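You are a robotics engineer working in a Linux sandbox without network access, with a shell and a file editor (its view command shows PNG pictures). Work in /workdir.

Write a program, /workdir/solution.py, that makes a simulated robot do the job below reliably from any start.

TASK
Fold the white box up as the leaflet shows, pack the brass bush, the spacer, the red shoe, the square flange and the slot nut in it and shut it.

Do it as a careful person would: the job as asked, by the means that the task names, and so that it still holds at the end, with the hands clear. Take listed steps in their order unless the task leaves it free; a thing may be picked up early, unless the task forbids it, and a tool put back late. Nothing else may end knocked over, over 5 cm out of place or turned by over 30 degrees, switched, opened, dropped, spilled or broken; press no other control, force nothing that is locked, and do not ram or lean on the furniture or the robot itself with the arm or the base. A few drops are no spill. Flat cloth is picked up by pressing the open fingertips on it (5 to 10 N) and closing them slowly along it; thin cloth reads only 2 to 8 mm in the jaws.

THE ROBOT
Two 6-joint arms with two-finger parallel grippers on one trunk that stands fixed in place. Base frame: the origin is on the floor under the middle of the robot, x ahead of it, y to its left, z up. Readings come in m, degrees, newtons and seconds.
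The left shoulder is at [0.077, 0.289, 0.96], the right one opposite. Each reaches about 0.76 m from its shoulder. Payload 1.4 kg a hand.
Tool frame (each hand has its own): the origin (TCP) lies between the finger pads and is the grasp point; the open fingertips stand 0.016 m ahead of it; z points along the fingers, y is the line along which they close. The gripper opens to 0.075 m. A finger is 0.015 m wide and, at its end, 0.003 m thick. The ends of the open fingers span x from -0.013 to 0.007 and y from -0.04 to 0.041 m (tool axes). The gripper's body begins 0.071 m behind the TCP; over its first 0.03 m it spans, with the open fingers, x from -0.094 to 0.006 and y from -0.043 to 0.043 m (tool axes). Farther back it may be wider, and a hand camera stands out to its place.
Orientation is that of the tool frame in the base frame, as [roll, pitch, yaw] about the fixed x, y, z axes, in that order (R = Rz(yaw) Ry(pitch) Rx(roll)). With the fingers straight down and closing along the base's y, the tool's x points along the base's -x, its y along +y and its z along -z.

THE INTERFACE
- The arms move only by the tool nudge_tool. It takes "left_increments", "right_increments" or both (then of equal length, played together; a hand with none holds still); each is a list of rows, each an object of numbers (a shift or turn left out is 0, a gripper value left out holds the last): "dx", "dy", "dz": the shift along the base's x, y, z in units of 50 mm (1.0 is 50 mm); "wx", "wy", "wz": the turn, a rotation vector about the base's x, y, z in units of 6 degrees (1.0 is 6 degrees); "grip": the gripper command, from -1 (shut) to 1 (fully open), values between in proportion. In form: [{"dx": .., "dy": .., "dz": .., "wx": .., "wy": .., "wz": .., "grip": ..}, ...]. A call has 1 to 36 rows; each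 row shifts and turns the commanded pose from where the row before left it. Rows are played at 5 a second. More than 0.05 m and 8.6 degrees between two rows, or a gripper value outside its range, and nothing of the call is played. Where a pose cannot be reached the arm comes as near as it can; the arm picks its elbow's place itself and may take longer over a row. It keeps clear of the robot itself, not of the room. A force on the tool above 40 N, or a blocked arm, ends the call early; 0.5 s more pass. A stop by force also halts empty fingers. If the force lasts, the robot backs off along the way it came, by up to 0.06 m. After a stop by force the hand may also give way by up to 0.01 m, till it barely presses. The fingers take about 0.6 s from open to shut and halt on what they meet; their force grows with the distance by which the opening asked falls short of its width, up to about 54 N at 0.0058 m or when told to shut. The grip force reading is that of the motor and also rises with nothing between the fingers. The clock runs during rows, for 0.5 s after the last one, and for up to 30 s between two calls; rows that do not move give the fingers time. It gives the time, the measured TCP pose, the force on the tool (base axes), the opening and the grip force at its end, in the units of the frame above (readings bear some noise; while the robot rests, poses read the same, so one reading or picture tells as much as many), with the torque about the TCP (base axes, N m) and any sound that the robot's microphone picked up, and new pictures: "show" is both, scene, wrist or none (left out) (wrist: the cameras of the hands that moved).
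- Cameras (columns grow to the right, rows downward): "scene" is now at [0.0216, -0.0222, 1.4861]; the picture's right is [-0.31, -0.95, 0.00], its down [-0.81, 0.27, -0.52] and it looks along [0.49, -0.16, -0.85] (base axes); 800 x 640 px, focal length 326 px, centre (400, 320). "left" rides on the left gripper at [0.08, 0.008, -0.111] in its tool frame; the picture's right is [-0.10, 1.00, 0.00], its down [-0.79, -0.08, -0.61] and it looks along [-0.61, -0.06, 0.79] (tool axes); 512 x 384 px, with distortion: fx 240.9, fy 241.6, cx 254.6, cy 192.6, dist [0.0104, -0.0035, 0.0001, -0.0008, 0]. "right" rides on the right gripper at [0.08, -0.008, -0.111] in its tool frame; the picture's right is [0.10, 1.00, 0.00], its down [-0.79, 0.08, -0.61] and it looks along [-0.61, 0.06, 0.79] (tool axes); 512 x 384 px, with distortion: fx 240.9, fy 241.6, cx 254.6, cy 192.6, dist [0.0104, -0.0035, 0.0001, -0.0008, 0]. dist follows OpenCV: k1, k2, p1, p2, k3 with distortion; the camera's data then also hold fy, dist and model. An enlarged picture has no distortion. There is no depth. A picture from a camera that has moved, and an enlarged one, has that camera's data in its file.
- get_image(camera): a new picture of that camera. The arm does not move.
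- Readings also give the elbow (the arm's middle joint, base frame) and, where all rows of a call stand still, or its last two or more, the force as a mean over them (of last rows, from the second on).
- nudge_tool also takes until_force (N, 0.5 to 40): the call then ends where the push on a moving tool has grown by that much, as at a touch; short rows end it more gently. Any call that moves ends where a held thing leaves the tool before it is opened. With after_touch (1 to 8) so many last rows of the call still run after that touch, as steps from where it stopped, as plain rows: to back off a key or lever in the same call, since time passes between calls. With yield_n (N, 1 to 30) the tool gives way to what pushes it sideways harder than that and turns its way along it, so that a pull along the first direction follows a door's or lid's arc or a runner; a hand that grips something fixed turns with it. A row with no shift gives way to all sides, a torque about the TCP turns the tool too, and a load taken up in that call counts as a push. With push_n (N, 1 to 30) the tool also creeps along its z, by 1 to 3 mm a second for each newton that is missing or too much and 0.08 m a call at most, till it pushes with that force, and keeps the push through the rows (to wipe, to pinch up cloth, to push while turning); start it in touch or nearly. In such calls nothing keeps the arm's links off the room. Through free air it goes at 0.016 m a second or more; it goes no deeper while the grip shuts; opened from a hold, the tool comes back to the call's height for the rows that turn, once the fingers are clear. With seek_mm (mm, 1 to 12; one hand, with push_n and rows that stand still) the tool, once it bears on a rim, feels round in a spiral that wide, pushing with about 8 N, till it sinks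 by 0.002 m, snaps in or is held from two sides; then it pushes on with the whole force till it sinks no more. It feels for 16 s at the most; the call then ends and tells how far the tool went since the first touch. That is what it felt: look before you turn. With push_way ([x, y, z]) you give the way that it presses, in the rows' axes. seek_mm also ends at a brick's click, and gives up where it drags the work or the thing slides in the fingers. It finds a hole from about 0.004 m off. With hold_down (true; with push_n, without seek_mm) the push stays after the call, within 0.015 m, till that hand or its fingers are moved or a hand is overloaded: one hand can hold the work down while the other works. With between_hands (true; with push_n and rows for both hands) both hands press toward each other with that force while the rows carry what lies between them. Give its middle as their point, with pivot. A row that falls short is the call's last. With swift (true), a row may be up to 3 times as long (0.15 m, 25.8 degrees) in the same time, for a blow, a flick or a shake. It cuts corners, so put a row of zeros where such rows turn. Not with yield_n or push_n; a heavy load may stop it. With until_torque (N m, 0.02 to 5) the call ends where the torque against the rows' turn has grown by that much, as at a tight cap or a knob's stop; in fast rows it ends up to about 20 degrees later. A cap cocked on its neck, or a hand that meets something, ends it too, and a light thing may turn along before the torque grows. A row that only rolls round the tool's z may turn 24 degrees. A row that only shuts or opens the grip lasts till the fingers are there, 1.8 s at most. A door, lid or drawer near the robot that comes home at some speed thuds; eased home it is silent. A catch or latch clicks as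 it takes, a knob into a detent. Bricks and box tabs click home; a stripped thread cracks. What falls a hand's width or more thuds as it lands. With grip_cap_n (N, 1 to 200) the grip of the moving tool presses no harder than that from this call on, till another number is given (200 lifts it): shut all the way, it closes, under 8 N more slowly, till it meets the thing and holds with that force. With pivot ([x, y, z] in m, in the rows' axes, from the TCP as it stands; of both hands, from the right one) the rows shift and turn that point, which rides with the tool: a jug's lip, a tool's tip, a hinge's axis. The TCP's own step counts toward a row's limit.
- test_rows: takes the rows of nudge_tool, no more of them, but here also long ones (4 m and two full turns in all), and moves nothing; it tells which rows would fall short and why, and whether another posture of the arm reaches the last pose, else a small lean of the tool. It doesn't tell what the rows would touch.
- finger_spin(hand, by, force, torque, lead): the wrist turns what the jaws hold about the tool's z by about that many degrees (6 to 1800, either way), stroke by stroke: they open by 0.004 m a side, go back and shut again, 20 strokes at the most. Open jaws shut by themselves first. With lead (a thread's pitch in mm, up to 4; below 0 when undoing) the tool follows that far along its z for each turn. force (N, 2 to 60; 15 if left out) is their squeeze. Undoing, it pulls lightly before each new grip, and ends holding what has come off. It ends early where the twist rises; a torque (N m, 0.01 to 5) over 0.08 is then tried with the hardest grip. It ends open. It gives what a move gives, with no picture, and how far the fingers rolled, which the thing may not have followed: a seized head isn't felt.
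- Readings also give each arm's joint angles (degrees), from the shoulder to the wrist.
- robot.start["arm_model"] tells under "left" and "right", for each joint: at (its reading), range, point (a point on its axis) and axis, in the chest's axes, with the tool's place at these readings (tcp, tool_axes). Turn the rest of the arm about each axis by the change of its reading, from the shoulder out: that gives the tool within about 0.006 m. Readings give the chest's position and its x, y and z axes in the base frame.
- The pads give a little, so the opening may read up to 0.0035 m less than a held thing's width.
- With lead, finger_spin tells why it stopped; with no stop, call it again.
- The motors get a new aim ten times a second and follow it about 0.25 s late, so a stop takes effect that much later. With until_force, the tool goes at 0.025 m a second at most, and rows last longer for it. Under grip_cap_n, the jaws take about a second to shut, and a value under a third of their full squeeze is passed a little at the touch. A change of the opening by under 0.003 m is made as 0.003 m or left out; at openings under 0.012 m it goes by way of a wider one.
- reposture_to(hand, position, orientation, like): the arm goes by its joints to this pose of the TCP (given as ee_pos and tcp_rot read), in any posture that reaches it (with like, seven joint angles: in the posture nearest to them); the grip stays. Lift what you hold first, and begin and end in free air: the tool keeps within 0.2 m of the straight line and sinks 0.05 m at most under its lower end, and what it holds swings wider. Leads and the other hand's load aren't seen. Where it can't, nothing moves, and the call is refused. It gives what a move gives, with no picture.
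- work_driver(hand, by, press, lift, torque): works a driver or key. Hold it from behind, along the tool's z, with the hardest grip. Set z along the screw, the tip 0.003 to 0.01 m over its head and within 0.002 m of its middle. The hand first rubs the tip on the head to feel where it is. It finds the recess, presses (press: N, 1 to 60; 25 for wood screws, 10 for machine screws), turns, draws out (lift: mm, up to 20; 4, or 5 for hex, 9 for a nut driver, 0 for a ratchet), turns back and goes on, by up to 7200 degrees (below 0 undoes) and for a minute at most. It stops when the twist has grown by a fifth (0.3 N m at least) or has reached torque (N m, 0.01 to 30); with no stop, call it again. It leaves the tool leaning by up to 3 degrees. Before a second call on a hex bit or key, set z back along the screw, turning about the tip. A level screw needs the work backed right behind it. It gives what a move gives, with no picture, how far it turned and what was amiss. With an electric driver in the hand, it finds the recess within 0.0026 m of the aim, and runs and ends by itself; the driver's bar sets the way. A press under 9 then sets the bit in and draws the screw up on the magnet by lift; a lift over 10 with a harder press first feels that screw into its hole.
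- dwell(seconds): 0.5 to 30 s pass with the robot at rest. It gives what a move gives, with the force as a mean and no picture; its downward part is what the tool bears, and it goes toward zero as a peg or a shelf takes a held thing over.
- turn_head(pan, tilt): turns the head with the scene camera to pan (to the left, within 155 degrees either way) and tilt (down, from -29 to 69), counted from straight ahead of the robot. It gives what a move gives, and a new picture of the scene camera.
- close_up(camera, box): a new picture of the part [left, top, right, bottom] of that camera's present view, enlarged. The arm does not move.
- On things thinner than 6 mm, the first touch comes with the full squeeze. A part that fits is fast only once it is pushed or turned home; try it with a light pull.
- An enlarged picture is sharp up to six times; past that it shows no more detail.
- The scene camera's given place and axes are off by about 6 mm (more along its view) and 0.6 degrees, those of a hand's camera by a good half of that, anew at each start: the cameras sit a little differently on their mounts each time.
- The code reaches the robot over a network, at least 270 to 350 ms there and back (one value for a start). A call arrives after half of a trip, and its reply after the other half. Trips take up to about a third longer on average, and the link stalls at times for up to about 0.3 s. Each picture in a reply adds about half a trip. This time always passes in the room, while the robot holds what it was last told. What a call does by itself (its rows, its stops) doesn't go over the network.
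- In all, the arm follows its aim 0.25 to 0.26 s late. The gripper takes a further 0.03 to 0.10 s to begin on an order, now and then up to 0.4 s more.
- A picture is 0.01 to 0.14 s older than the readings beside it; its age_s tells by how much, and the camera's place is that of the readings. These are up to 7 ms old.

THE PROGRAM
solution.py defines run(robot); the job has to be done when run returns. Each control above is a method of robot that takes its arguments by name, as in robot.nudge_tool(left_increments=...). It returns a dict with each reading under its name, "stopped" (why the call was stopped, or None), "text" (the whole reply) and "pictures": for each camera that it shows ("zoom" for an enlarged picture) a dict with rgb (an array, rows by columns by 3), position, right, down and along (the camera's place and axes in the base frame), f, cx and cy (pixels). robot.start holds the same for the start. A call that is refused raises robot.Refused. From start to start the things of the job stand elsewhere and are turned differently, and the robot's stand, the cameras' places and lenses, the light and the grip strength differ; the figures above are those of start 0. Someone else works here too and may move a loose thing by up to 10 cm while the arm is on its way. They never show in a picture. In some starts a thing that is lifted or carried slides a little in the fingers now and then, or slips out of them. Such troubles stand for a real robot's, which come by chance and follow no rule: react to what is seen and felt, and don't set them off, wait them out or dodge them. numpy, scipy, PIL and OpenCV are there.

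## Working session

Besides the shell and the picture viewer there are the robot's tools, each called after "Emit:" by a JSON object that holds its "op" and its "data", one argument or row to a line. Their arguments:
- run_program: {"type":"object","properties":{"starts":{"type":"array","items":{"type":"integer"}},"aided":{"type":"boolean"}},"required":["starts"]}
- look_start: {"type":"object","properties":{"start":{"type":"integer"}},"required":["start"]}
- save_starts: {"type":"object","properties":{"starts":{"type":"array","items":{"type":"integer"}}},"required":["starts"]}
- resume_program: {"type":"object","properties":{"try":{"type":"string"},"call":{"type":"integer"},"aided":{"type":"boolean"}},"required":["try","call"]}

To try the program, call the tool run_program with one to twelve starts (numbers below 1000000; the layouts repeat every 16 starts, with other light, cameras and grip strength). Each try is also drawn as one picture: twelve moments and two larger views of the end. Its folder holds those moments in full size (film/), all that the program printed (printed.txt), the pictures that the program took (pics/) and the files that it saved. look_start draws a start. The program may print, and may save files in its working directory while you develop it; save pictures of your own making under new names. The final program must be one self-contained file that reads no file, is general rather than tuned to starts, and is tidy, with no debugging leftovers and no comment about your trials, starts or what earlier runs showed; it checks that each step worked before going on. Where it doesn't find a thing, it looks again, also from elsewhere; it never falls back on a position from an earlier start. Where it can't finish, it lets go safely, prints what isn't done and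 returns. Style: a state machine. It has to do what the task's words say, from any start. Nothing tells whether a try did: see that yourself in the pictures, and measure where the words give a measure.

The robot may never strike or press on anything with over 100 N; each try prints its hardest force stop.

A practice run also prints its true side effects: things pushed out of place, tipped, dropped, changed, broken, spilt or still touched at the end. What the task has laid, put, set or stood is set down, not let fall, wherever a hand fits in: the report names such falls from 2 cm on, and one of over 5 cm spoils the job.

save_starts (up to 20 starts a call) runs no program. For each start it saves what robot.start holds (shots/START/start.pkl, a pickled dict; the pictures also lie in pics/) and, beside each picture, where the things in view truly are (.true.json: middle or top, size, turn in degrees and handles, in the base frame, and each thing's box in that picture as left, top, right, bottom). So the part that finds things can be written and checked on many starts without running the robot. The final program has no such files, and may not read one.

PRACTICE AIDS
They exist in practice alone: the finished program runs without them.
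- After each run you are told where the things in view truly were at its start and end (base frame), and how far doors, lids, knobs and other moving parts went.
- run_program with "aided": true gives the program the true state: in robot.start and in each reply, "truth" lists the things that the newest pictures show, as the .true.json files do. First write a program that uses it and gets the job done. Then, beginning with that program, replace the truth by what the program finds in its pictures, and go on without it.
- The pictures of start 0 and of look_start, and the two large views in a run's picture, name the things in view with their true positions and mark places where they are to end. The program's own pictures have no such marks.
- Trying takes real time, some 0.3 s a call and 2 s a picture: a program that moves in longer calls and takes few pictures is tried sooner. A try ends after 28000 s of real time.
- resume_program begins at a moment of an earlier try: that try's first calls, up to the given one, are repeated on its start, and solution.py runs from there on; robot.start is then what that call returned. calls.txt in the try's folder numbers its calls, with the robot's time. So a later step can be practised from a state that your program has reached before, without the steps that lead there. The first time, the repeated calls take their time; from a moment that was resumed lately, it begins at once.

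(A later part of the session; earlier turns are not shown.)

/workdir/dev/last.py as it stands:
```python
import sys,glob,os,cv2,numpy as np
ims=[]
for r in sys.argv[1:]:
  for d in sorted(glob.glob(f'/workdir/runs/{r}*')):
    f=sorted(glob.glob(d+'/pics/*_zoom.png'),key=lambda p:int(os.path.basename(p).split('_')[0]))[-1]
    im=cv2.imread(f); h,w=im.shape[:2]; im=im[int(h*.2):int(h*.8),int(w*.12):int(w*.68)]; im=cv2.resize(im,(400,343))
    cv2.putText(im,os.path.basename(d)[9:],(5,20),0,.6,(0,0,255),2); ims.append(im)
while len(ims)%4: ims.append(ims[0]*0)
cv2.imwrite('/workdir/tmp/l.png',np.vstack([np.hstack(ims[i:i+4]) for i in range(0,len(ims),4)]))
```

Emit:
{"op": "run_program", "data": {
  "starts": [2130,2131,2132,2133,2134,2135,2137,2138,2140,2142,2144,2145]
}}

```text
start 2130: the program ran to its end; ended at 1800 s after 693 calls; force stops 0; side effects: none; picture: runs/139_start2130/film.png
truly, at the start (base frame, m): white box middle [0.48, -0.227, 0.741], turned 163.0 degrees; brass bush middle [0.42, 0.001, 0.75], turned -83.0 degrees; white box inside top [0.48, -0.229, 0.743], turned 163.0 degrees; spacer middle [0.606, 0.035, 0.748], turned -110.0 degrees; red shoe middle [0.412, 0.094, 0.749], turned -44.0 degrees; square flange middle [0.504, 0.055, 0.748], turned -112.0 degrees; slot nut middle [0.493, 0.175, 0.75], turned 100.0 degrees; white box right side middle [0.374, -0.194, 0.741], turned to -0.0 degrees (shut 90.0, open 0.0); white box right back ear middle [0.343, -0.295, 0.741], turned to 0.0 degrees (shut 90.0, open 0.0); white box right front ear middle [0.406, -0.091, 0.741], turned to -0.0 degrees (shut 90.0, open 0.0); white box back wall middle [0.449, -0.329, 0.741], turned to -0.0 degrees (shut 90.0,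 open 0.0); white box front wall middle [0.512, -0.126, 0.741], turned to -0.0 degrees (shut 90.0, open 0.0); white box wall top middle [0.52, -0.099, 0.741], turned to -0.0 degrees (shut 90.0, open 0.0); white box inner wall middle [0.529, -0.073, 0.741], turned to -0.0 degrees (shut 90.0, open 0.0); white box right lid wing middle [0.321, -0.398, 0.741], turned to 0.0 degrees (shut 90.0, open 0.0); black collet nut middle [0.439, 0.479, 0.752], turned 0.0 degrees
truly, at the end (base frame, m): white box middle [0.443, -0.1, 0.741], turned -180.0 degrees; brass bush middle [0.402, -0.132, 0.753], turned -55.0 degrees; white box inside top [0.443, -0.101, 0.743], turned -180.0 degrees; spacer middle [0.482, -0.129, 0.751], turned -98.0 degrees; red shoe middle [0.404, -0.068, 0.752], turned 0.0 degrees; square flange middle [0.482, -0.068, 0.751], turned 0.0 degrees; slot nut middle [0.439, -0.136, 0.753], turned 91.0 degrees; black collet nut middle [0.439, 0.479, 0.752], turned 0.0 degrees; black collet nut middle [0.439, 0.394, 0.752], turned 0.0 degrees; black collet nut middle [0.439, 0.309, 0.752], turned 0.0 degrees; yellow marker ring middle [0.439, 0.699, 0.747], turned 0.0 degrees; spring collet middle [0.559, 0.364, 0.762], turned 0.0 degrees; white box right back ear middle [0.385, -0.179, 0.766], turned to 89.4 degrees (shut 90.0, open 0.0); spring collet middle [0.559, 0.309, 0.762], turned 0.0 degrees; collet stand middle [0.559, 0.309, 0.748], turned -90.0 degrees
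truly, parts that move: white box right side turns from 90 (shut) to 0 (open) degrees: -0 at the start, -0 to 161.6 on the way, 90 at the end; white box right back ear turns from 90 (shut) to 0 (open) degrees: 0 at the start, -78.8 to 161.7 on the way, 89.4 at the end; white box right front ear turns from 90 (shut) to 0 (open) degrees: -0 at the start, -78.8 to 153.1 on the way, 89.6 at the end; white box back wall turns from 90 (shut) to 0 (open) degrees: -0 at the start, -0.7 to 90.5 on the way, 87.4 at the end; white box front wall turns from 90 (shut) to 0 (open) degrees: -0 at the start, -0.2 to 90.5 on the way, 89.5 at the end; white box wall top turns from 90 (shut) to 0 (open) degrees: -0 at the start, -0 to 140.4 on the way, 90.6 at the end; white box inner wall turns from 90 (shut) to 0 (open) degrees: -0 at the start, -0 to 110.2 on the way, 89.9 at the end; white box right lid wing turns from 90 (shut) to 0 (open) degrees: 0 at the start, -0.1 to 172 on the way, 96.7 at the end
make_room: what the jaws held has slipped out

start 2131: the program ran to its end; ended at 1612 s after 623 calls; force stops 1, the hardest at 40 N; side effects: none; picture: runs/139_start2131/film.png
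truly, at the start (base frame, m): white box middle [0.422, -0.192, 0.741], turned 167.0 degrees; brass bush middle [0.39, 0.074, 0.75], turned 48.0 degrees; white box inside top [0.421, -0.194, 0.743], turned 167.0 degrees; spacer middle [0.535, 0.168, 0.748], turned 74.0 degrees; red shoe middle [0.613, 0.077, 0.749], turned -42.0 degrees; square flange middle [0.483, 0.081, 0.748], turned -87.0 degrees; slot nut middle [0.67, 0.15, 0.75], turned 127.0 degrees; white box right side middle [0.314, -0.167, 0.741], turned to -0.0 degrees (shut 90.0, open 0.0); white box right back ear middle [0.29, -0.27, 0.741], turned to 0.0 degrees (shut 90.0, open 0.0); white box back wall middle [0.398, -0.296, 0.741], turned to -0.0 degrees (shut 90.0, open 0.0); white box right front ear middle [0.338, -0.062, 0.741], turned to -0.0 degrees (shut 90.0, open 0.0); white box front wall middle [0.446, -0.089, 0.741], turned to -0.0 degrees (shut 90.0, open 0.0); white box wall top middle [0.452, -0.062, 0.741], turned to -0.0 degrees (shut 90.0, open 0.0); white box left side middle [0.53, -0.218, 0.741], turned to 0.0 degrees (shut 90.0, open 0.0); spring collet middle [0.509, 0.354, 0.762], turned 0.0 degrees; white box right lid wing middle [0.276, -0.374, 0.741], turned to 0.0 degrees (shut 90.0, open 0.0)
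truly, at the end (base frame, m): white box middle [0.42, -0.09, 0.741], turned -177.0 degrees; brass bush middle [0.376, -0.124, 0.753], turned 123.0 degrees; white box inside top [0.42, -0.092, 0.743], turned -177.0 degrees; spacer middle [0.464, -0.118, 0.751], turned 80.0 degrees; red shoe middle [0.381, -0.061, 0.752], turned 2.0 degrees; square flange middle [0.458, -0.058, 0.751], turned 3.0 degrees; slot nut middle [0.421, -0.123, 0.753], turned -178.0 degrees; black collet nut middle [0.389, 0.494, 0.752], turned 0.0 degrees; black collet nut middle [0.389, 0.579, 0.752], turned 0.0 degrees; black collet nut middle [0.389, 0.409, 0.752], turned 0.0 degrees; spring collet middle [0.509, 0.464, 0.762], turned 0.0 degrees; spring collet middle [0.509, 0.409, 0.762], turned 0.0 degrees; collet stand middle [0.509, 0.409, 0.748], turned -90.0 degrees; spring collet middle [0.509, 0.354, 0.762], turned 0.0 degrees; countersink middle [0.609, 0.464, 0.788], turned 0.0 degrees; edge finder middle [0.609, 0.409, 0.801], turned 0.0 degrees
truly, parts that move: white box right side turns from 90 (shut) to 0 (open) degrees: -0 at the start, -0 to 159.9 on the way, 89.6 at the end; white box right back ear turns from 90 (shut) to 0 (open) degrees: 0 at the start, -72.7 to 159.5 on the way, 89.4 at the end; white box back wall turns from 90 (shut) to 0 (open) degrees: -0 at the start, -0.7 to 90.5 on the way, 87.3 at the end; white box right front ear turns from 90 (shut) to 0 (open) degrees: -0 at the start, -72.8 to 156.3 on the way, 89.6 at the end; white box front wall turns from 90 (shut) to 0 (open) degrees: -0 at the start, -0.1 to 90.5 on the way, 89.4 at the end; white box wall top turns from 90 (shut) to 0 (open) degrees: -0 at the start, -0 to 137.7 on the way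, 93.1 at the end; white box left side turns from 90 (shut) to 0 (open) degrees: 0 at the start, 0 to 149.4 on the way, 89.5 at the end; white box right lid wing turns from 90 (shut) to 0 (open) degrees: 0 at the start, 0 to 172 on the way, 96.3 at the end
fold_lid_flaps: a move was stopped (stopped in row 4 (right hand): the force on the tool passed its limit at 40 N (the readings are from after the stop); the commanded pose is now the measured one)

start 2132: the program ran to its end; ended at 1614 s after 627 calls; force stops 0; side effects: none; picture: runs/139_start2132/film.png
truly, at the start (base frame, m): white box middle [0.4, -0.234, 0.741], turned 169.0 degrees; brass bush middle [0.293, 0.005, 0.75], turned -76.0 degrees; white box inside top [0.4, -0.236, 0.743], turned 169.0 degrees; spacer middle [0.512, 0.018, 0.748], turned 39.0 degrees; red shoe middle [0.334, 0.157, 0.749], turned -148.0 degrees; square flange middle [0.425, 0.105, 0.748], turned -87.0 degrees; slot nut middle [0.512, 0.094, 0.75], turned -40.0 degrees; black collet nut middle [0.339, 0.529, 0.752], turned 0.0 degrees; black collet nut middle [0.339, 0.444, 0.752], turned 0.0 degrees; white box right front ear middle [0.312, -0.107, 0.741], turned to -0.0 degrees (shut 90.0, open 0.0); white box front wall middle [0.421, -0.13, 0.741], turned to -0.0 degrees (shut 90.0, open 0.0); white box right side middle [0.291, -0.212, 0.741], turned to 0.0 degrees (shut 90.0, open 0.0); white box wall top middle [0.426, -0.103, 0.741], turned to -0.0 degrees (shut 90.0, open 0.0); spring collet middle [0.459, 0.414, 0.762], turned 0.0 degrees; white box inner wall middle [0.432, -0.076, 0.741], turned to 0.0 degrees (shut 90.0, open 0.0); black collet nut middle [0.339, 0.359, 0.752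], turned 0.0 degrees
truly, at the end (base frame, m): white box middle [0.401, -0.098, 0.741], turned -180.0 degrees; brass bush middle [0.358, -0.128, 0.753], turned -13.0 degrees; white box inside top [0.401, -0.1, 0.743], turned -180.0 degrees; spacer middle [0.446, -0.129, 0.751], turned 2.0 degrees; red shoe middle [0.365, -0.066, 0.752], turned 180.0 degrees; square flange middle [0.442, -0.067, 0.751], turned -90.0 degrees; slot nut middle [0.399, -0.129, 0.753], turned -1.0 degrees; black collet nut middle [0.339, 0.529, 0.752], turned 0.0 degrees; black collet nut middle [0.339, 0.444, 0.752], turned 0.0 degrees; black collet nut middle [0.339, 0.359, 0.752], turned 0.0 degrees; spring collet middle [0.459, 0.414, 0.762], turned 0.0 degrees; spring collet middle [0.459, 0.359, 0.762], turned 0.0 degrees; collet stand middle [0.459, 0.359, 0.748], turned -90.0 degrees; yellow marker ring middle [0.339, 0.749, 0.747], turned 0.0 degrees; spring collet middle [0.459, 0.304, 0.762], turned 0.0 degrees; countersink middle [0.559, 0.414, 0.788], turned 0.0 degrees
truly, parts that move: white box right front ear turns from 90 (shut) to 0 (open) degrees: -0 at the start, -78.8 to 152.8 on the way, 89.6 at the end; white box front wall turns from 90 (shut) to 0 (open) degrees: -0 at the start, -0.2 to 90.6 on the way, 89.5 at the end; white box right side turns from 90 (shut) to 0 (open) degrees: 0 at the start, 0 to 161.5 on the way, 90.2 at the end; white box wall top turns from 90 (shut) to 0 (open) degrees: -0 at the start, -0 to 137.3 on the way, 91.7 at the end; white box inner wall turns from 90 (shut) to 0 (open) degrees: 0 at the start, -0.4 to 110.4 on the way, 88.9 at the end; white box right back ear turns from 90 (shut) to 0 (open) degrees: 0 at the start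, -78.9 to 161.1 on the way, 89.4 at the end; white box back wall turns from 90 (shut) to 0 (open) degrees: -0 at the start, -0.3 to 90.5 on the way, 87.4 at the end; white box left front ear turns from 90 (shut) to 0 (open) degrees: -0 at the start, -77.4 to 148.6 on the way, 89.6 at the end

start 2133: the program ran to its end; ended at 1371 s after 527 calls; force stops 0; side effects: none; picture: runs/139_start2133/film.png
truly, at the start (base frame, m): white box middle [0.479, -0.129, 0.741], turned -172.0 degrees; brass bush middle [0.66, 0.283, 0.75], turned -89.0 degrees; white box inside top [0.479, -0.131, 0.743], turned -172.0 degrees; spacer middle [0.411, 0.156, 0.748], turned 34.0 degrees; red shoe middle [0.475, 0.128, 0.749], turned 84.0 degrees; square flange middle [0.404, 0.271, 0.748], turned -79.0 degrees; slot nut middle [0.573, 0.164, 0.75], turned -4.0 degrees; white box right front ear middle [0.354, -0.038, 0.741], turned to -0.0 degrees (shut 90.0, open 0.0); white box right side middle [0.369, -0.144, 0.741], turned to 0.0 degrees (shut 90.0, open 0.0); white box front wall middle [0.464, -0.024, 0.741], turned to -0.0 degrees (shut 90.0, open 0.0); white box wall top middle [0.46, 0.004, 0.741], turned to -0.0 degrees (shut 90.0, open 0.0); white box inner wall middle [0.457, 0.031, 0.741], turned to 0.0 degrees (shut 90.0, open 0.0); spring collet middle [0.509, 0.404, 0.762], turned 0.0 degrees; white box right back ear middle [0.384, -0.249, 0.741], turned to 0.0 degrees (shut 90.0, open 0.0); black collet nut middle [0.389, 0.459, 0.752], turned 0.0 degrees; spring collet middle [0.509, 0.459, 0.762], turned 0.0 degrees
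truly, at the end (base frame, m): white box middle [0.411, -0.112, 0.741], turned -178.0 degrees; brass bush middle [0.369, -0.144, 0.753], turned -87.0 degrees; white box inside top [0.411, -0.113, 0.743], turned -178.0 degrees; spacer middle [0.454, -0.137, 0.751], turned 95.0 degrees; red shoe middle [0.37, -0.08, 0.752], turned 2.0 degrees; square flange middle [0.448, -0.08, 0.751], turned -88.0 degrees; slot nut middle [0.411, -0.139, 0.753], turned 2.0 degrees; black collet nut middle [0.389, 0.459, 0.752], turned 0.0 degrees; black collet nut middle [0.389, 0.544, 0.752], turned 0.0 degrees; black collet nut middle [0.389, 0.629, 0.752], turned 0.0 degrees; spring collet middle [0.509, 0.514, 0.762], turned 0.0 degrees; spring collet middle [0.509, 0.459, 0.762], turned 0.0 degrees; spring collet middle [0.509, 0.404, 0.762], turned 0.0 degrees; collet stand middle [0.509, 0.459, 0.748], turned -90.0 degrees; white box right back ear middle [0.354, -0.192, 0.766], turned to 89.4 degrees (shut 90.0, open 0.0); edge finder middle [0.609, 0.459, 0.801], turned 0.0 degrees
truly, parts that move: white box right front ear turns from 90 (shut) to 0 (open) degrees: -0 at the start, -78.9 to 150.6 on the way, 89.6 at the end; white box right side turns from 90 (shut) to 0 (open) degrees: 0 at the start, 0 to 161.6 on the way, 89.8 at the end; white box front wall turns from 90 (shut) to 0 (open) degrees: -0 at the start, -0.1 to 90.7 on the way, 89.4 at the end; white box wall top turns from 90 (shut) to 0 (open) degrees: -0 at the start, -0 to 136.4 on the way, 89.6 at the end; white box inner wall turns from 90 (shut) to 0 (open) degrees: 0 at the start, -0.1 to 111.1 on the way, 89.6 at the end; white box right back ear turns from 90 (shut) to 0 (open) degrees: 0 at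 the start, -78.9 to 160.9 on the way, 89.4 at the end; white box right lid wing turns from 90 (shut) to 0 (open) degrees: 0 at the start, 0 to 172 on the way, 96.7 at the end; white box lid flap turns from 90 (shut) to 0 (open) degrees: 0 at the start, 0 to 116 on the way, 84.8 at the end
pack: what the jaws held has slipped out

start 2134: the program ran to its end; ended at 1643 s after 615 calls; force stops 0; side effects: none; picture: runs/139_start2134/film.png
truly, at the start (base frame, m): white box middle [0.412, -0.195, 0.742], turned 163.0 degrees; brass bush middle [0.505, 0.029, 0.75], turned -16.0 degrees; white box inside top [0.411, -0.196, 0.743], turned 163.0 degrees; spacer middle [0.567, 0.123, 0.748], turned 50.0 degrees; red shoe middle [0.521, -0.039, 0.752], turned 9.0 degrees; square flange middle [0.466, 0.123, 0.748], turned -84.0 degrees; slot nut middle [0.365, -0.013, 0.752], turned -46.0 degrees; black collet nut middle [0.339, 0.479, 0.752], turned 0.0 degrees; black collet nut middle [0.339, 0.394, 0.752], turned 0.0 degrees; black collet nut middle [0.339, 0.309, 0.752], turned 0.0 degrees; white box right side middle [0.305, -0.163, 0.742], turned to 0.0 degrees (shut 90.0, open 0.0); white box right front ear middle [0.336, -0.06, 0.742], turned to -0.0 degrees (shut 90.0, open 0.0); spring collet middle [0.459, 0.364, 0.762], turned 0.0 degrees; white box right back ear middle [0.275, -0.264, 0.741], turned to 0.0 degrees (shut 90.0, open 0.0); white box front wall middle [0.442, -0.093, 0.741], turned to -0.0 degrees (shut 90.0, open 0.0); spring collet middle [0.459, 0.309, 0.762], turned 0.0 degrees
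truly, at the end (base frame, m): white box middle [0.419, -0.118, 0.741], turned -178.0 degrees; brass bush middle [0.376, -0.149, 0.753], turned -18.0 degrees; white box inside top [0.419, -0.12, 0.743], turned -178.0 degrees; spacer middle [0.465, -0.147, 0.751], turned 59.0 degrees; red shoe middle [0.382, -0.086, 0.752], turned 2.0 degrees; square flange middle [0.456, -0.085, 0.751], turned -88.0 degrees; slot nut middle [0.421, -0.151, 0.753], turned 2.0 degrees; black collet nut middle [0.339, 0.479, 0.752], turned 0.0 degrees; black collet nut middle [0.339, 0.394, 0.752], turned 0.0 degrees; black collet nut middle [0.339, 0.309, 0.752], turned 0.0 degrees; yellow marker ring middle [0.339, 0.699, 0.747], turned 0.0 degrees; spring collet middle [0.459, 0.364, 0.762], turned 0.0 degrees; spring collet middle [0.459, 0.309, 0.762], turned 0.0 degrees; collet stand middle [0.459, 0.309, 0.748], turned -90.0 degrees; countersink middle [0.559, 0.364, 0.788], turned 0.0 degrees; spring collet middle [0.459, 0.254, 0.762], turned 0.0 degrees
truly, parts that move: white box right side turns from 90 (shut) to 0 (open) degrees: 0 at the start, 0 to 154.7 on the way, 89.2 at the end; white box right front ear turns from 90 (shut) to 0 (open) degrees: -0 at the start, -54 to 154.9 on the way, 89.6 at the end; white box right back ear turns from 90 (shut) to 0 (open) degrees: 0 at the start, -54 to 162.1 on the way, 89.4 at the end; white box front wall turns from 90 (shut) to 0 (open) degrees: -0 at the start, -0.1 to 90.5 on the way, 89.4 at the end; white box wall top turns from 90 (shut) to 0 (open) degrees: -0 at the start, -0 to 132.8 on the way, 89.5 at the end; white box inner wall turns from 90 (shut) to 0 (open) degrees: 0 at the start, 0 to 108.4 on the way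, 89.8 at the end; white box back wall turns from 90 (shut) to 0 (open) degrees: 0 at the start, -0.6 to 90.5 on the way, 87.4 at the end; white box lid flap turns from 90 (shut) to 0 (open) degrees: 0 at the start, 0 to 112.1 on the way, 86.2 at the end

start 2135: the program ran to its end; ended at 1412 s after 550 calls; force stops 1, the hardest at 40 N; side effects: none; picture: runs/139_start2135/film.png
truly, at the start (base frame, m): white box middle [0.342, -0.155, 0.741], turned -166.0 degrees; brass bush middle [0.438, 0.231, 0.75], turned -85.0 degrees; white box inside top [0.343, -0.157, 0.743], turned -166.0 degrees; spacer middle [0.276, 0.083, 0.748], turned -139.0 degrees; red shoe middle [0.55, 0.161, 0.749], turned -103.0 degrees; square flange middle [0.328, 0.235, 0.748], turned -97.0 degrees; slot nut middle [0.357, 0.159, 0.75], turned -176.0 degrees; white box front wall middle [0.317, -0.052, 0.741], turned to -0.0 degrees (shut 90.0, open 0.0); white box wall top middle [0.311, -0.025, 0.741], turned to -0.0 degrees (shut 90.0, open 0.0); white box inner wall middle [0.304, 0.002, 0.741], turned to 0.0 degrees (shut 90.0, open 0.0); white box right front ear middle [0.209, -0.077, 0.741], turned to -0.0 degrees (shut 90.0, open 0.0); white box right side middle [0.234, -0.181, 0.741], turned to 0.0 degrees (shut 90.0, open 0.0); white box left front ear middle [0.425, -0.025, 0.741], turned to -0.0 degrees (shut 90.0, open 0.0); white box left side middle [0.45, -0.129, 0.741], turned to 0.0 degrees (shut 90.0, open 0.0); white box back wall middle [0.367, -0.258, 0.741], turned to -0.0 degrees (shut 90.0, open 0.0); white box right back ear middle [0.259, -0.284, 0.741], turned to 0.0 degrees (shut 90.0, open 0.0)
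truly, at the end (base frame, m): white box middle [0.378, -0.096, 0.741], turned -179.0 degrees; brass bush middle [0.334, -0.124, 0.753], turned -87.0 degrees; white box inside top [0.378, -0.097, 0.743], turned -179.0 degrees; spacer middle [0.422, -0.124, 0.751], turned -27.0 degrees; red shoe middle [0.341, -0.063, 0.752], turned 1.0 degrees; square flange middle [0.418, -0.063, 0.751], turned -89.0 degrees; slot nut middle [0.379, -0.127, 0.753], turned -179.0 degrees; black collet nut middle [0.289, 0.459, 0.752], turned 0.0 degrees; black collet nut middle [0.289, 0.544, 0.752], turned 0.0 degrees; spring collet middle [0.409, 0.514, 0.762], turned 0.0 degrees; black collet nut middle [0.289, 0.629, 0.752], turned 0.0 degrees; spring collet middle [0.409, 0.459, 0.762], turned 0.0 degrees; spring collet middle [0.409, 0.404, 0.762], turned 0.0 degrees; collet stand middle [0.409, 0.459, 0.748], turned -90.0 degrees; edge finder middle [0.509, 0.459, 0.801], turned 0.0 degrees; countersink middle [0.509, 0.514, 0.788], turned 0.0 degrees
truly, parts that move: white box front wall turns from 90 (shut) to 0 (open) degrees: -0 at the start, -0.2 to 90.6 on the way, 89.4 at the end; white box wall top turns from 90 (shut) to 0 (open) degrees: -0 at the start, -0 to 130.4 on the way, 90.1 at the end; white box inner wall turns from 90 (shut) to 0 (open) degrees: 0 at the start, -0.1 to 110.9 on the way, 89.5 at the end; white box right front ear turns from 90 (shut) to 0 (open) degrees: -0 at the start, -78.5 to 152 on the way, 89.6 at the end; white box right side turns from 90 (shut) to 0 (open) degrees: 0 at the start, 0 to 161.1 on the way, 89.2 at the end; white box left front ear turns from 90 (shut) to 0 (open) degrees: -0 at the start, -43.3 to 152.3 on the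 way, 89.6 at the end; white box left side turns from 90 (shut) to 0 (open) degrees: 0 at the start, 0 to 151.7 on the way, 89.2 at the end; white box back wall turns from 90 (shut) to 0 (open) degrees: -0 at the start, -0.7 to 90.5 on the way, 87.4 at the end
place_blank: a move was stopped (stopped in row 10 (right hand): the force on the tool passed its limit at 40 N (the readings are from after the stop); the commanded pose is now the measured one)
pack: the red shoe is no longer in its place

start 2137: the program ran to its end; ended at 1569 s after 605 calls; force stops 0; side effects: none; picture: runs/139_start2137/film.png
truly, at the start (base frame, m): white box middle [0.522, -0.107, 0.741], turned 155.0 degrees; brass bush middle [0.666, 0.275, 0.75], turned 76.0 degrees; white box inside top [0.521, -0.109, 0.743], turned 155.0 degrees; spacer middle [0.654, 0.152, 0.748], turned 122.0 degrees; red shoe middle [0.502, 0.118, 0.749], turned 6.0 degrees; square flange middle [0.41, 0.153, 0.748], turned -100.0 degrees; slot nut middle [0.411, 0.051, 0.75], turned 98.0 degrees; white box right back ear middle [0.377, -0.157, 0.741], turned to 0.0 degrees (shut 90.0, open 0.0); white box right side middle [0.421, -0.061, 0.741], turned to 0.0 degrees (shut 90.0, open 0.0); white box right lid wing middle [0.343, -0.257, 0.741], turned to 0.0 degrees (shut 90.0, open 0.0); black collet nut middle [0.439, 0.409, 0.752], turned 0.0 degrees; white box back wall middle [0.478, -0.204, 0.741], turned to -0.0 degrees (shut 90.0, open 0.0); white box right front ear middle [0.466, 0.037, 0.741], turned to -0.0 degrees (shut 90.0, open 0.0); spring collet middle [0.559, 0.354, 0.762], turned 0.0 degrees; white box lid middle [0.436, -0.296, 0.741], turned to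 0.0 degrees (shut 90.0, open 0.0); spring collet middle [0.559, 0.409, 0.762], turned 0.0 degrees
truly, at the end (base frame, m): white box middle [0.428, -0.081, 0.741], turned 178.0 degrees; brass bush middle [0.391, -0.109, 0.753], turned 30.0 degrees; white box inside top [0.428, -0.082, 0.743], turned 178.0 degrees; spacer middle [0.475, -0.117, 0.751], turned 121.0 degrees; red shoe middle [0.39, -0.047, 0.752], turned 177.0 degrees; square flange middle [0.469, -0.054, 0.751], turned -3.0 degrees; slot nut middle [0.432, -0.114, 0.753], turned 177.0 degrees; black collet nut middle [0.439, 0.494, 0.752], turned 0.0 degrees; black collet nut middle [0.439, 0.579, 0.752], turned 0.0 degrees; black collet nut middle [0.439, 0.409, 0.752], turned 0.0 degrees; spring collet middle [0.559, 0.464, 0.762], turned 0.0 degrees; spring collet middle [0.559, 0.409, 0.762], turned 0.0 degrees; collet stand middle [0.559, 0.409, 0.748], turned -90.0 degrees; spring collet middle [0.559, 0.354, 0.762], turned 0.0 degrees; yellow marker ring middle [0.439, 0.799, 0.747], turned 0.0 degrees; white box right back ear middle [0.366, -0.157, 0.766], turned to 89.4 degrees (shut 90.0, open 0.0)
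truly, parts that move: white box right back ear turns from 90 (shut) to 0 (open) degrees: 0 at the start, -78.8 to 160.1 on the way, 89.4 at the end; white box right side turns from 90 (shut) to 0 (open) degrees: 0 at the start, 0 to 161.7 on the way, 90.2 at the end; white box right lid wing turns from 90 (shut) to 0 (open) degrees: 0 at the start, -0.4 to 172 on the way, 96.8 at the end; white box back wall turns from 90 (shut) to 0 (open) degrees: -0 at the start, -0.4 to 90.5 on the way, 87.4 at the end; white box right front ear turns from 90 (shut) to 0 (open) degrees: -0 at the start, -78.9 to 153.2 on the way, 89.6 at the end; white box lid turns from 90 (shut) to 0 (open) degrees: 0 at the start, -0.3 to 93.4 on the way, 93.4 at the end; white box front wall turns from 90 (shut) to 0 (open) degrees: -0 at the start, -0.2 to 91 on the way, 89.5 at the end; white box lid flap turns from 90 (shut) to 0 (open) degrees: 0 at the start, 0 to 117.6 on the way, 84.9 at the end

start 2138: the program ran to its end; ended at 1776 s after 682 calls; force stops 0; side effects: none; picture: runs/139_start2138/film.png
truly, at the start (base frame, m): white box middle [0.499, -0.251, 0.741], turned -149.0 degrees; brass bush middle [0.387, 0.101, 0.75], turned 76.0 degrees; white box inside top [0.5, -0.253, 0.743], turned -149.0 degrees; spacer middle [0.647, 0.194, 0.748], turned 85.0 degrees; red shoe middle [0.64, 0.026, 0.749], turned -14.0 degrees; square flange middle [0.403, 0.031, 0.748], turned -95.0 degrees; slot nut middle [0.57, 0.181, 0.75], turned -174.0 degrees; black collet nut middle [0.439, 0.529, 0.752], turned 0.0 degrees; black collet nut middle [0.439, 0.444, 0.752], turned 0.0 degrees; white box right front ear middle [0.349, -0.216, 0.741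], turned to -0.0 degrees (shut 90.0, open 0.0); black collet nut middle [0.439, 0.359, 0.752], turned 0.0 degrees; white box inner wall middle [0.416, -0.112, 0.741], turned to 0.0 degrees (shut 90.0, open 0.0); white box wall top middle [0.43, -0.136, 0.741], turned to -0.0 degrees (shut 90.0, open 0.0); white box front wall middle [0.445, -0.16, 0.741], turned to -0.0 degrees (shut 90.0, open 0.0); spring collet middle [0.559, 0.414, 0.762], turned 0.0 degrees; white box right side middle [0.404, -0.308, 0.741], turned to 0.0 degrees (shut 90.0, open 0.0)
truly, at the end (base frame, m): white box middle [0.445, -0.108, 0.741], turned -178.0 degrees; brass bush middle [0.401, -0.137, 0.753], turned 126.0 degrees; white box inside top [0.446, -0.11, 0.743], turned -178.0 degrees; spacer middle [0.483, -0.131, 0.751], turned 85.0 degrees; red shoe middle [0.406, -0.078, 0.752], turned 2.0 degrees; square flange middle [0.479, -0.074, 0.751], turned -177.0 degrees; slot nut middle [0.438, -0.14, 0.753], turned -177.0 degrees; black collet nut middle [0.439, 0.529, 0.752], turned 0.0 degrees; black collet nut middle [0.439, 0.444, 0.752], turned 0.0 degrees; black collet nut middle [0.439, 0.359, 0.752], turned 0.0 degrees; spring collet middle [0.559, 0.414, 0.762], turned 0.0 degrees; yellow marker ring middle [0.439, 0.749, 0.747], turned 0.0 degrees; spring collet middle [0.559, 0.359, 0.762], turned 0.0 degrees; white box right back ear middle [0.39, -0.189, 0.766], turned to 89.5 degrees (shut 90.0, open 0.0); collet stand middle [0.559, 0.359, 0.748], turned -90.0 degrees; spring collet middle [0.559, 0.304, 0.762], turned 0.0 degrees
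truly, parts that move: white box right front ear turns from 90 (shut) to 0 (open) degrees: -0 at the start, -78.8 to 153.6 on the way, 89.6 at the end; white box inner wall turns from 90 (shut) to 0 (open) degrees: 0 at the start, 0 to 109.2 on the way, 91.4 at the end; white box wall top turns from 90 (shut) to 0 (open) degrees: -0 at the start, -0.1 to 137.5 on the way, 89.1 at the end; white box front wall turns from 90 (shut) to 0 (open) degrees: -0 at the start, -0.1 to 90.6 on the way, 89.5 at the end; white box right side turns from 90 (shut) to 0 (open) degrees: 0 at the start, 0 to 161.4 on the way, 89.4 at the end; white box left front ear turns from 90 (shut) to 0 (open) degrees: -0 at the start, -39.8 to 153.3 on the way, 89.6 at the end; white box right back ear turns from 90 (shut) to 0 (open) degrees: 0 at the start, -78.9 to 159.3 on the way, 89.5 at the end; white box right lid wing turns from 90 (shut) to 0 (open) degrees: 0 at the start, 0 to 172 on the way, 96.2 at the end
fold_sides: the box has left its place

start 2140: the program ran to its end; ended at 1524 s after 592 calls; force stops 0; side effects: none; picture: runs/139_start2140/film.png
truly, at the start (base frame, m): white box middle [0.477, -0.137, 0.741], turned 165.0 degrees; brass bush middle [0.665, 0.299, 0.75], turned 50.0 degrees; white box inside top [0.476, -0.139, 0.743], turned 165.0 degrees; spacer middle [0.622, 0.19, 0.748], turned -124.0 degrees; red shoe middle [0.548, 0.212, 0.749], turned 56.0 degrees; square flange middle [0.462, 0.211, 0.748], turned -67.0 degrees; slot nut middle [0.403, 0.3, 0.75], turned 87.0 degrees; white box right side middle [0.369, -0.108, 0.741], turned to -0.0 degrees (shut 90.0, open 0.0); white box right front ear middle [0.397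, -0.004, 0.741], turned to -0.0 degrees (shut 90.0, open 0.0); white box right back ear middle [0.342, -0.21, 0.741], turned to 0.0 degrees (shut 90.0, open 0.0); black collet nut middle [0.439, 0.459, 0.752], turned 0.0 degrees; white box front wall middle [0.504, -0.034, 0.741], turned to -0.0 degrees (shut 90.0, open 0.0); white box wall top middle [0.512, -0.007, 0.741], turned to -0.0 degrees (shut 90.0, open 0.0); spring collet middle [0.559, 0.404, 0.762], turned 0.0 degrees; white box inner wall middle [0.519, 0.019, 0.741], turned to -0.0 degrees (shut 90.0, open 0.0); white box back wall middle [0.449, -0.24, 0.741], turned to -0.0 degrees (shut 90.0, open 0.0)
truly, at the end (base frame, m): white box middle [0.434, -0.087, 0.741], turned -178.0 degrees; brass bush middle [0.395, -0.119, 0.753], turned 52.0 degrees; white box inside top [0.434, -0.089, 0.743], turned -178.0 degrees; spacer middle [0.481, -0.116, 0.751], turned -124.0 degrees; red shoe middle [0.393, -0.057, 0.752], turned 2.0 degrees; square flange middle [0.474, -0.057, 0.751], turned -89.0 degrees; slot nut middle [0.434, -0.118, 0.753], turned 2.0 degrees; black collet nut middle [0.439, 0.459, 0.752], turned 0.0 degrees; black collet nut middle [0.439, 0.544, 0.752], turned 0.0 degrees; black collet nut middle [0.439, 0.629, 0.752], turned 0.0 degrees; spring collet middle [0.559, 0.514, 0.762], turned 0.0 degrees; spring collet middle [0.559, 0.459, 0.762], turned 0.0 degrees; spring collet middle [0.559, 0.404, 0.762], turned 0.0 degrees; collet stand middle [0.559, 0.459, 0.748], turned -90.0 degrees; white box right back ear middle [0.377, -0.167, 0.766], turned to 89.4 degrees (shut 90.0, open 0.0)
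truly, parts that move: white box right side turns from 90 (shut) to 0 (open) degrees: -0 at the start, -0 to 161.2 on the way, 89.2 at the end; white box right front ear turns from 90 (shut) to 0 (open) degrees: -0 at the start, -78.8 to 153.6 on the way, 89.6 at the end; white box right back ear turns from 90 (shut) to 0 (open) degrees: 0 at the start, -78.9 to 159.1 on the way, 89.4 at the end; white box front wall turns from 90 (shut) to 0 (open) degrees: -0 at the start, -0.2 to 90.6 on the way, 89.4 at the end; white box wall top turns from 90 (shut) to 0 (open) degrees: -0 at the start, -0 to 140 on the way, 91.1 at the end; white box inner wall turns from 90 (shut) to 0 (open) degrees: -0 at the start, -0.1 to 109.3 on the way, 88.7 at the end; white box back wall turns from 90 (shut) to 0 (open) degrees: -0 at the start, -0.4 to 90.5 on the way, 87.4 at the end; white box lid flap turns from 90 (shut) to 0 (open) degrees: 0 at the start, 0 to 108.6 on the way, 85.7 at the end
fold_sides: the box has left its place

start 2142: the program ran to its end; ended at 1684 s after 663 calls; force stops 1, the hardest at 44 N; side effects: none; picture: runs/139_start2142/film.png
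truly, at the start (base frame, m): white box middle [0.452, -0.234, 0.741], turned 167.0 degrees; brass bush middle [0.555, 0.065, 0.75], turned -147.0 degrees; white box inside top [0.451, -0.236, 0.743], turned 167.0 degrees; spacer middle [0.446, 0.051, 0.748], turned -85.0 degrees; red shoe middle [0.395, 0.125, 0.749], turned -137.0 degrees; square flange middle [0.354, 0.043, 0.748], turned -68.0 degrees; slot nut middle [0.561, 0.145, 0.75], turned 155.0 degrees; white box right front ear middle [0.368, -0.105, 0.741], turned to -0.0 degrees (shut 90.0, open 0.0); white box right side middle [0.343, -0.209, 0.741], turned to 0.0 degrees (shut 90.0, open 0.0); white box front wall middle [0.476, -0.131, 0.741], turned to -0.0 degrees (shut 90.0, open 0.0); white box wall top middle [0.482, -0.104, 0.741], turned to -0.0 degrees (shut 90.0, open 0.0); white box inner wall middle [0.488, -0.077, 0.741], turned to 0.0 degrees (shut 90.0, open 0.0); white box right back ear middle [0.32, -0.312, 0.741], turned to 0.0 degrees (shut 90.0, open 0.0); spring collet middle [0.459, 0.304, 0.762], turned 0.0 degrees; white box back wall middle [0.428, -0.338, 0.741], turned to -0.0 degrees (shut 90.0, open 0.0); black collet nut middle [0.339, 0.359, 0.752], turned 0.0 degrees
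truly, at the end (base frame, m): white box middle [0.42, -0.103, 0.741], turned -178.0 degrees; brass bush middle [0.376, -0.136, 0.753], turned -129.0 degrees; white box inside top [0.42, -0.105, 0.743], turned -178.0 degrees; spacer middle [0.464, -0.132, 0.751], turned -95.0 degrees; red shoe middle [0.382, -0.072, 0.752], turned -178.0 degrees; square flange middle [0.461, -0.069, 0.751], turned -178.0 degrees; slot nut middle [0.419, -0.135, 0.753], turned -178.0 degrees; black collet nut middle [0.339, 0.529, 0.752], turned 0.0 degrees; black collet nut middle [0.339, 0.444, 0.752], turned 0.0 degrees; black collet nut middle [0.339, 0.359, 0.752], turned 0.0 degrees; spring collet middle [0.459, 0.414, 0.762], turned 0.0 degrees; spring collet middle [0.459, 0.359, 0.762], turned 0.0 degrees; collet stand middle [0.459, 0.359, 0.748], turned -90.0 degrees; spring collet middle [0.459, 0.304, 0.762], turned 0.0 degrees; countersink middle [0.559, 0.414, 0.788], turned 0.0 degrees; edge finder middle [0.559, 0.359, 0.801], turned 0.0 degrees
truly, parts that move: white box right front ear turns from 90 (shut) to 0 (open) degrees: -0 at the start, -76.7 to 154 on the way, 89.6 at the end; white box right side turns from 90 (shut) to 0 (open) degrees: 0 at the start, 0 to 160.6 on the way, 89.6 at the end; white box front wall turns from 90 (shut) to 0 (open) degrees: -0 at the start, -0.2 to 90.6 on the way, 89.4 at the end; white box wall top turns from 90 (shut) to 0 (open) degrees: -0 at the start, -0.1 to 135.5 on the way, 88.9 at the end; white box inner wall turns from 90 (shut) to 0 (open) degrees: 0 at the start, -0.2 to 110.3 on the way, 90.3 at the end; white box right back ear turns from 90 (shut) to 0 (open) degrees: 0 at the start, -76.6 to 160.7 on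 the way, 89.4 at the end; white box back wall turns from 90 (shut) to 0 (open) degrees: -0 at the start, -1 to 90.5 on the way, 87.5 at the end; white box right lid wing turns from 90 (shut) to 0 (open) degrees: 0 at the start, 0 to 172 on the way, 94.9 at the end
fold_sides: a move was stopped (stopped in row 9 (right hand): the force on the tool passed its limit at 44 N (the readings are from after the stop); the commanded pose is now the measured one)

start 2144: the program ran to its end; ended at 1599 s after 606 calls; force stops 0; side effects: none; picture: runs/139_start2144/film.png
truly, at the start (base frame, m): white box middle [0.467, -0.279, 0.741], turned 169.0 degrees; brass bush middle [0.462, -0.057, 0.75], turned -96.0 degrees; white box inside top [0.466, -0.281, 0.743], turned 169.0 degrees; spacer middle [0.469, 0.146, 0.748], turned -168.0 degrees; red shoe middle [0.529, -0.047, 0.749], turned -159.0 degrees; square flange middle [0.462, 0.038, 0.748], turned -134.0 degrees; slot nut middle [0.66, 0.035, 0.75], turned -171.0 degrees; white box right side middle [0.357, -0.258, 0.741], turned to -0.0 degrees (shut 90.0, open 0.0); white box right back ear middle [0.338, -0.362, 0.741], turned to 0.0 degrees (shut 90.0, open 0.0); white box right front ear middle [0.378, -0.153, 0.741], turned to -0.0 degrees (shut 90.0, open 0.0); black collet nut middle [0.439, 0.429, 0.752], turned 0.0 degrees; black collet nut middle [0.439, 0.344, 0.752], turned 0.0 degrees; white box back wall middle [0.447, -0.384, 0.741], turned to -0.0 degrees (shut 90.0, open 0.0); white box front wall middle [0.486, -0.175, 0.741], turned to -0.0 degrees (shut 90.0, open 0.0); white box wall top middle [0.492, -0.147, 0.741], turned to -0.0 degrees (shut 90.0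, open 0.0); white box right lid wing middle [0.328, -0.467, 0.741], turned to 0.0 degrees (shut 90.0, open 0.0)
truly, at the end (base frame, m): white box middle [0.434, -0.115, 0.741], turned 178.0 degrees; brass bush middle [0.39, -0.145, 0.753], turned -52.0 degrees; white box inside top [0.434, -0.117, 0.743], turned 178.0 degrees; spacer middle [0.477, -0.147, 0.751], turned -161.0 degrees; red shoe middle [0.398, -0.083, 0.752], turned 178.0 degrees; square flange middle [0.475, -0.086, 0.751], turned 89.0 degrees; slot nut middle [0.431, -0.146, 0.753], turned 178.0 degrees; black collet nut middle [0.439, 0.429, 0.752], turned 0.0 degrees; black collet nut middle [0.439, 0.344, 0.752], turned 0.0 degrees; yellow marker ring middle [0.439, 0.649, 0.747], turned 0.0 degrees; black collet nut middle [0.439, 0.259, 0.752], turned 0.0 degrees; red marker ring middle [0.439, 0.739, 0.747], turned 0.0 degrees; white box right back ear middle [0.373, -0.192, 0.766], turned to 89.4 degrees (shut 90.0, open 0.0); white box back wall middle [0.432, -0.198, 0.766], turned to 87.5 degrees (shut 90.0, open 0.0); spring collet middle [0.559, 0.314, 0.762], turned 0.0 degrees
truly, parts that move: white box right side turns from 90 (shut) to 0 (open) degrees: -0 at the start, -0.1 to 161.2 on the way, 90.1 at the end; white box right back ear turns from 90 (shut) to 0 (open) degrees: 0 at the start, -78.7 to 162.7 on the way, 89.4 at the end; white box right front ear turns from 90 (shut) to 0 (open) degrees: -0 at the start, -78.8 to 153.2 on the way, 89.6 at the end; white box back wall turns from 90 (shut) to 0 (open) degrees: -0 at the start, -0.5 to 90.6 on the way, 87.5 at the end; white box front wall turns from 90 (shut) to 0 (open) degrees: -0 at the start, -0.1 to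 90.5 on the way, 89.5 at the end; white box wall top turns from 90 (shut) to 0 (open) degrees: -0 at the start, -0 to 139.6 on the way, 94.8 at the end; white box right lid wing turns from 90 (shut) to 0 (open) degrees: 0 at the start, 0 to 172 on the way, 96.5 at the end; white box inner wall turns from 90 (shut) to 0 (open) degrees: -0 at the start, -0.1 to 111.4 on the way, 84.3 at the end
make_room: the brass bush is not in the jaws

start 2145: the program ran to its end; ended at 1630 s after 625 calls; force stops 2, the hardest at 40 N; side effects: none; picture: runs/139_start2145/film.png
truly, at the start (base frame, m): white box middle [0.419, -0.306, 0.741], turned 168.0 degrees; brass bush middle [0.586, -0.112, 0.75], turned -172.0 degrees; white box inside top [0.419, -0.308, 0.743], turned 168.0 degrees; spacer middle [0.608, 0.077, 0.748], turned -112.0 degrees; red shoe middle [0.462, 0.112, 0.749], turned -104.0 degrees; square flange middle [0.448, -0.062, 0.748], turned -89.0 degrees; slot nut middle [0.492, 0.02, 0.75], turned 65.0 degrees; black collet nut middle [0.339, 0.429, 0.752], turned 0.0 degrees; black collet nut middle [0.339, 0.344, 0.752], turned 0.0 degrees; white box right front ear middle [0.333, -0.178, 0.741], turned to -0.0 degrees (shut 90.0, open 0.0); white box right side middle [0.31, -0.283, 0.741], turned to 0.0 degrees (shut 90.0, open 0.0); white box front wall middle [0.441, -0.202, 0.741], turned to -0.0 degrees (shut 90.0, open 0.0); black collet nut middle [0.339, 0.259, 0.752], turned 0.0 degrees; white box wall top middle [0.447, -0.175, 0.741], turned to -0.0 degrees (shut 90.0, open 0.0); spring collet middle [0.459, 0.314, 0.762], turned 0.0 degrees; white box inner wall middle [0.453, -0.148, 0.741], turned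 to 0.0 degrees (shut 90.0, open 0.0)
truly, at the end (base frame, m): white box middle [0.406, -0.123, 0.741], turned -179.0 degrees; brass bush middle [0.361, -0.155, 0.753], turned -174.0 degrees; white box inside top [0.406, -0.124, 0.743], turned -179.0 degrees; spacer middle [0.452, -0.156, 0.751], turned -103.0 degrees; red shoe middle [0.366, -0.092, 0.752], turned 0.0 degrees; square flange middle [0.445, -0.091, 0.751], turned -179.0 degrees; slot nut middle [0.405, -0.158, 0.753], turned 0.0 degrees; black collet nut middle [0.339, 0.429, 0.752], turned 0.0 degrees; yellow marker ring middle [0.339, 0.649, 0.747], turned 0.0 degrees; black collet nut middle [0.339, 0.344, 0.752], turned 0.0 degrees; red marker ring middle [0.339, 0.739, 0.747], turned 0.0 degrees; black collet nut middle [0.339, 0.259, 0.752], turned 0.0 degrees; spring collet middle [0.459, 0.314, 0.762], turned 0.0 degrees; white box right back ear middle [0.348, -0.202, 0.766], turned to 89.5 degrees (shut 90.0, open 0.0); spring collet middle [0.459, 0.259, 0.762], turned 0.0 degrees; bare collet chuck middle [0.459, 0.769, 0.789], turned -86.0 degrees
truly, parts that move: white box right front ear turns from 90 (shut) to 0 (open) degrees: -0 at the start, -78.1 to 154.3 on the way, 89.6 at the end; white box right side turns from 90 (shut) to 0 (open) degrees: 0 at the start, 0 to 161 on the way, 89.1 at the end; white box front wall turns from 90 (shut) to 0 (open) degrees: -0 at the start, -0.2 to 90.5 on the way, 89.4 at the end; white box wall top turns from 90 (shut) to 0 (open) degrees: -0 at the start, -0 to 134.3 on the way, 88.1 at the end; white box inner wall turns from 90 (shut) to 0 (open) degrees: 0 at the start, -0.3 to 109.7 on the way, 91.8 at the end; white box right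 back ear turns from 90 (shut) to 0 (open) degrees: 0 at the start, -78 to 159.6 on the way, 89.5 at the end; white box right lid wing turns from 90 (shut) to 0 (open) degrees: 0 at the start, 0 to 172 on the way, 97.6 at the end; white box lid turns from 90 (shut) to 0 (open) degrees: 0 at the start, -0.2 to 93.3 on the way, 93.3 at the end
fold_lid_flaps: a move was stopped (stopped in row 4 (right hand): the force on the tool passed its limit at 40 N (the readings are from after the stop); the commanded pose is now the measured one)
fold_lid_flaps: a move was stopped (stopped in row 4 (right hand): the force on the tool passed its limit at 40 N (the readings are from after the stop); the commanded pose is now the measured one)
```

```bash
cd /workdir; python3 dev/last.py 139; cmp solution.py dev/sol_v8.py && cmp solution.py runs/139_start2145/solution.py && echo same; cat runs/139_*/printed.txt | cut -c1-60 | sort | uniq -c; head -22 solution.py; grep -n -i "start [0-9]\|trial\|debug\|print(" solution.py
```

```text
same
      3 fold_lid_flaps: a move was stopped (stopped in row 4 (right 
      1 fold_sides: a move was stopped (stopped in row 9 (right hand
      2 fold_sides: the box has left its place
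      1 make_room: the brass bush is not in the jaws
      1 make_room: what the jaws held has slipped out
      1 pack: the red shoe is no longer in its place
      1 pack: what the jaws held has slipped out
      1 place_blank: a move was stopped (stopped in row 10 (right ha
"""Folds the white mailer box, packs five parts in it and shuts it.

The box frame has its origin on the table under the middle of the floor, Y toward the front wall and
Z up. Places in it are given in millimetres, places in the base frame in metres, angles in degrees.
"""
import contextlib
import copy
import functools
import itertools
import re
from collections import Counter, deque, namedtuple

import cv2
import numpy as np
from scipy.ndimage import map_coordinates
from scipy.spatial import ConvexHull
from scipy.spatial.transform import Rotation

X, Y, Z = np.eye(3)


class Setback(Exception):
1860:        print("Not done:", ", ".join([*folding, *packing, "shutting the box"]))
1880:            print(f"{state.__name__}: {trouble}")
```

View /workdir/tmp/l.png

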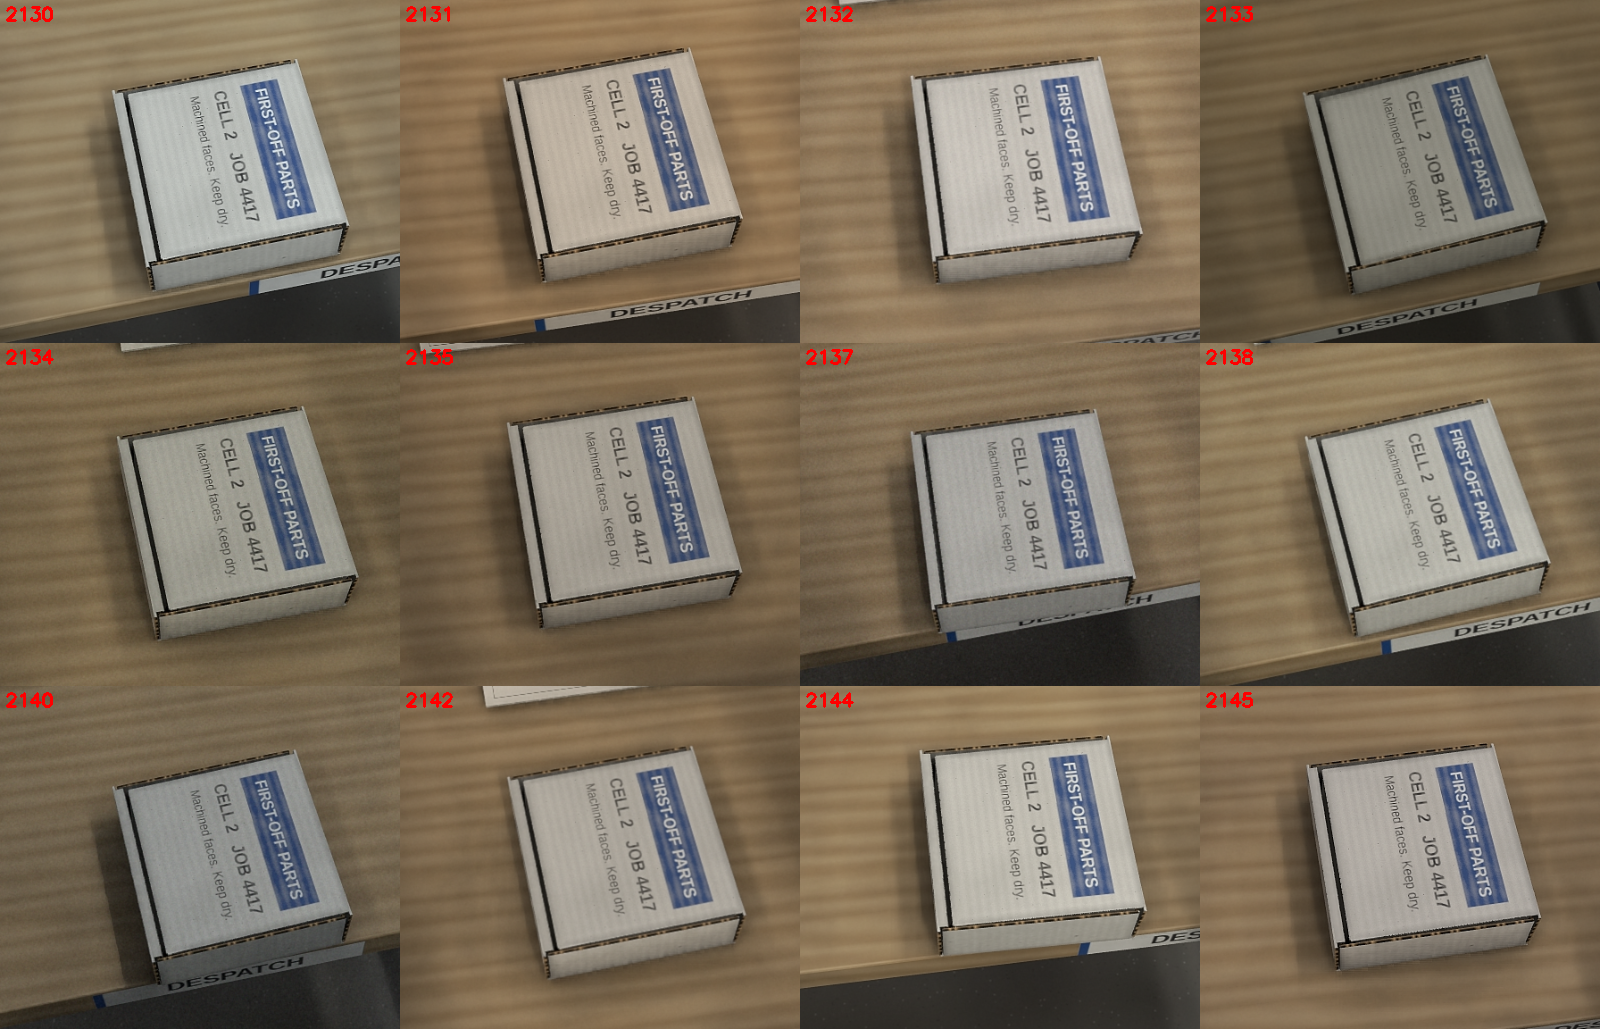

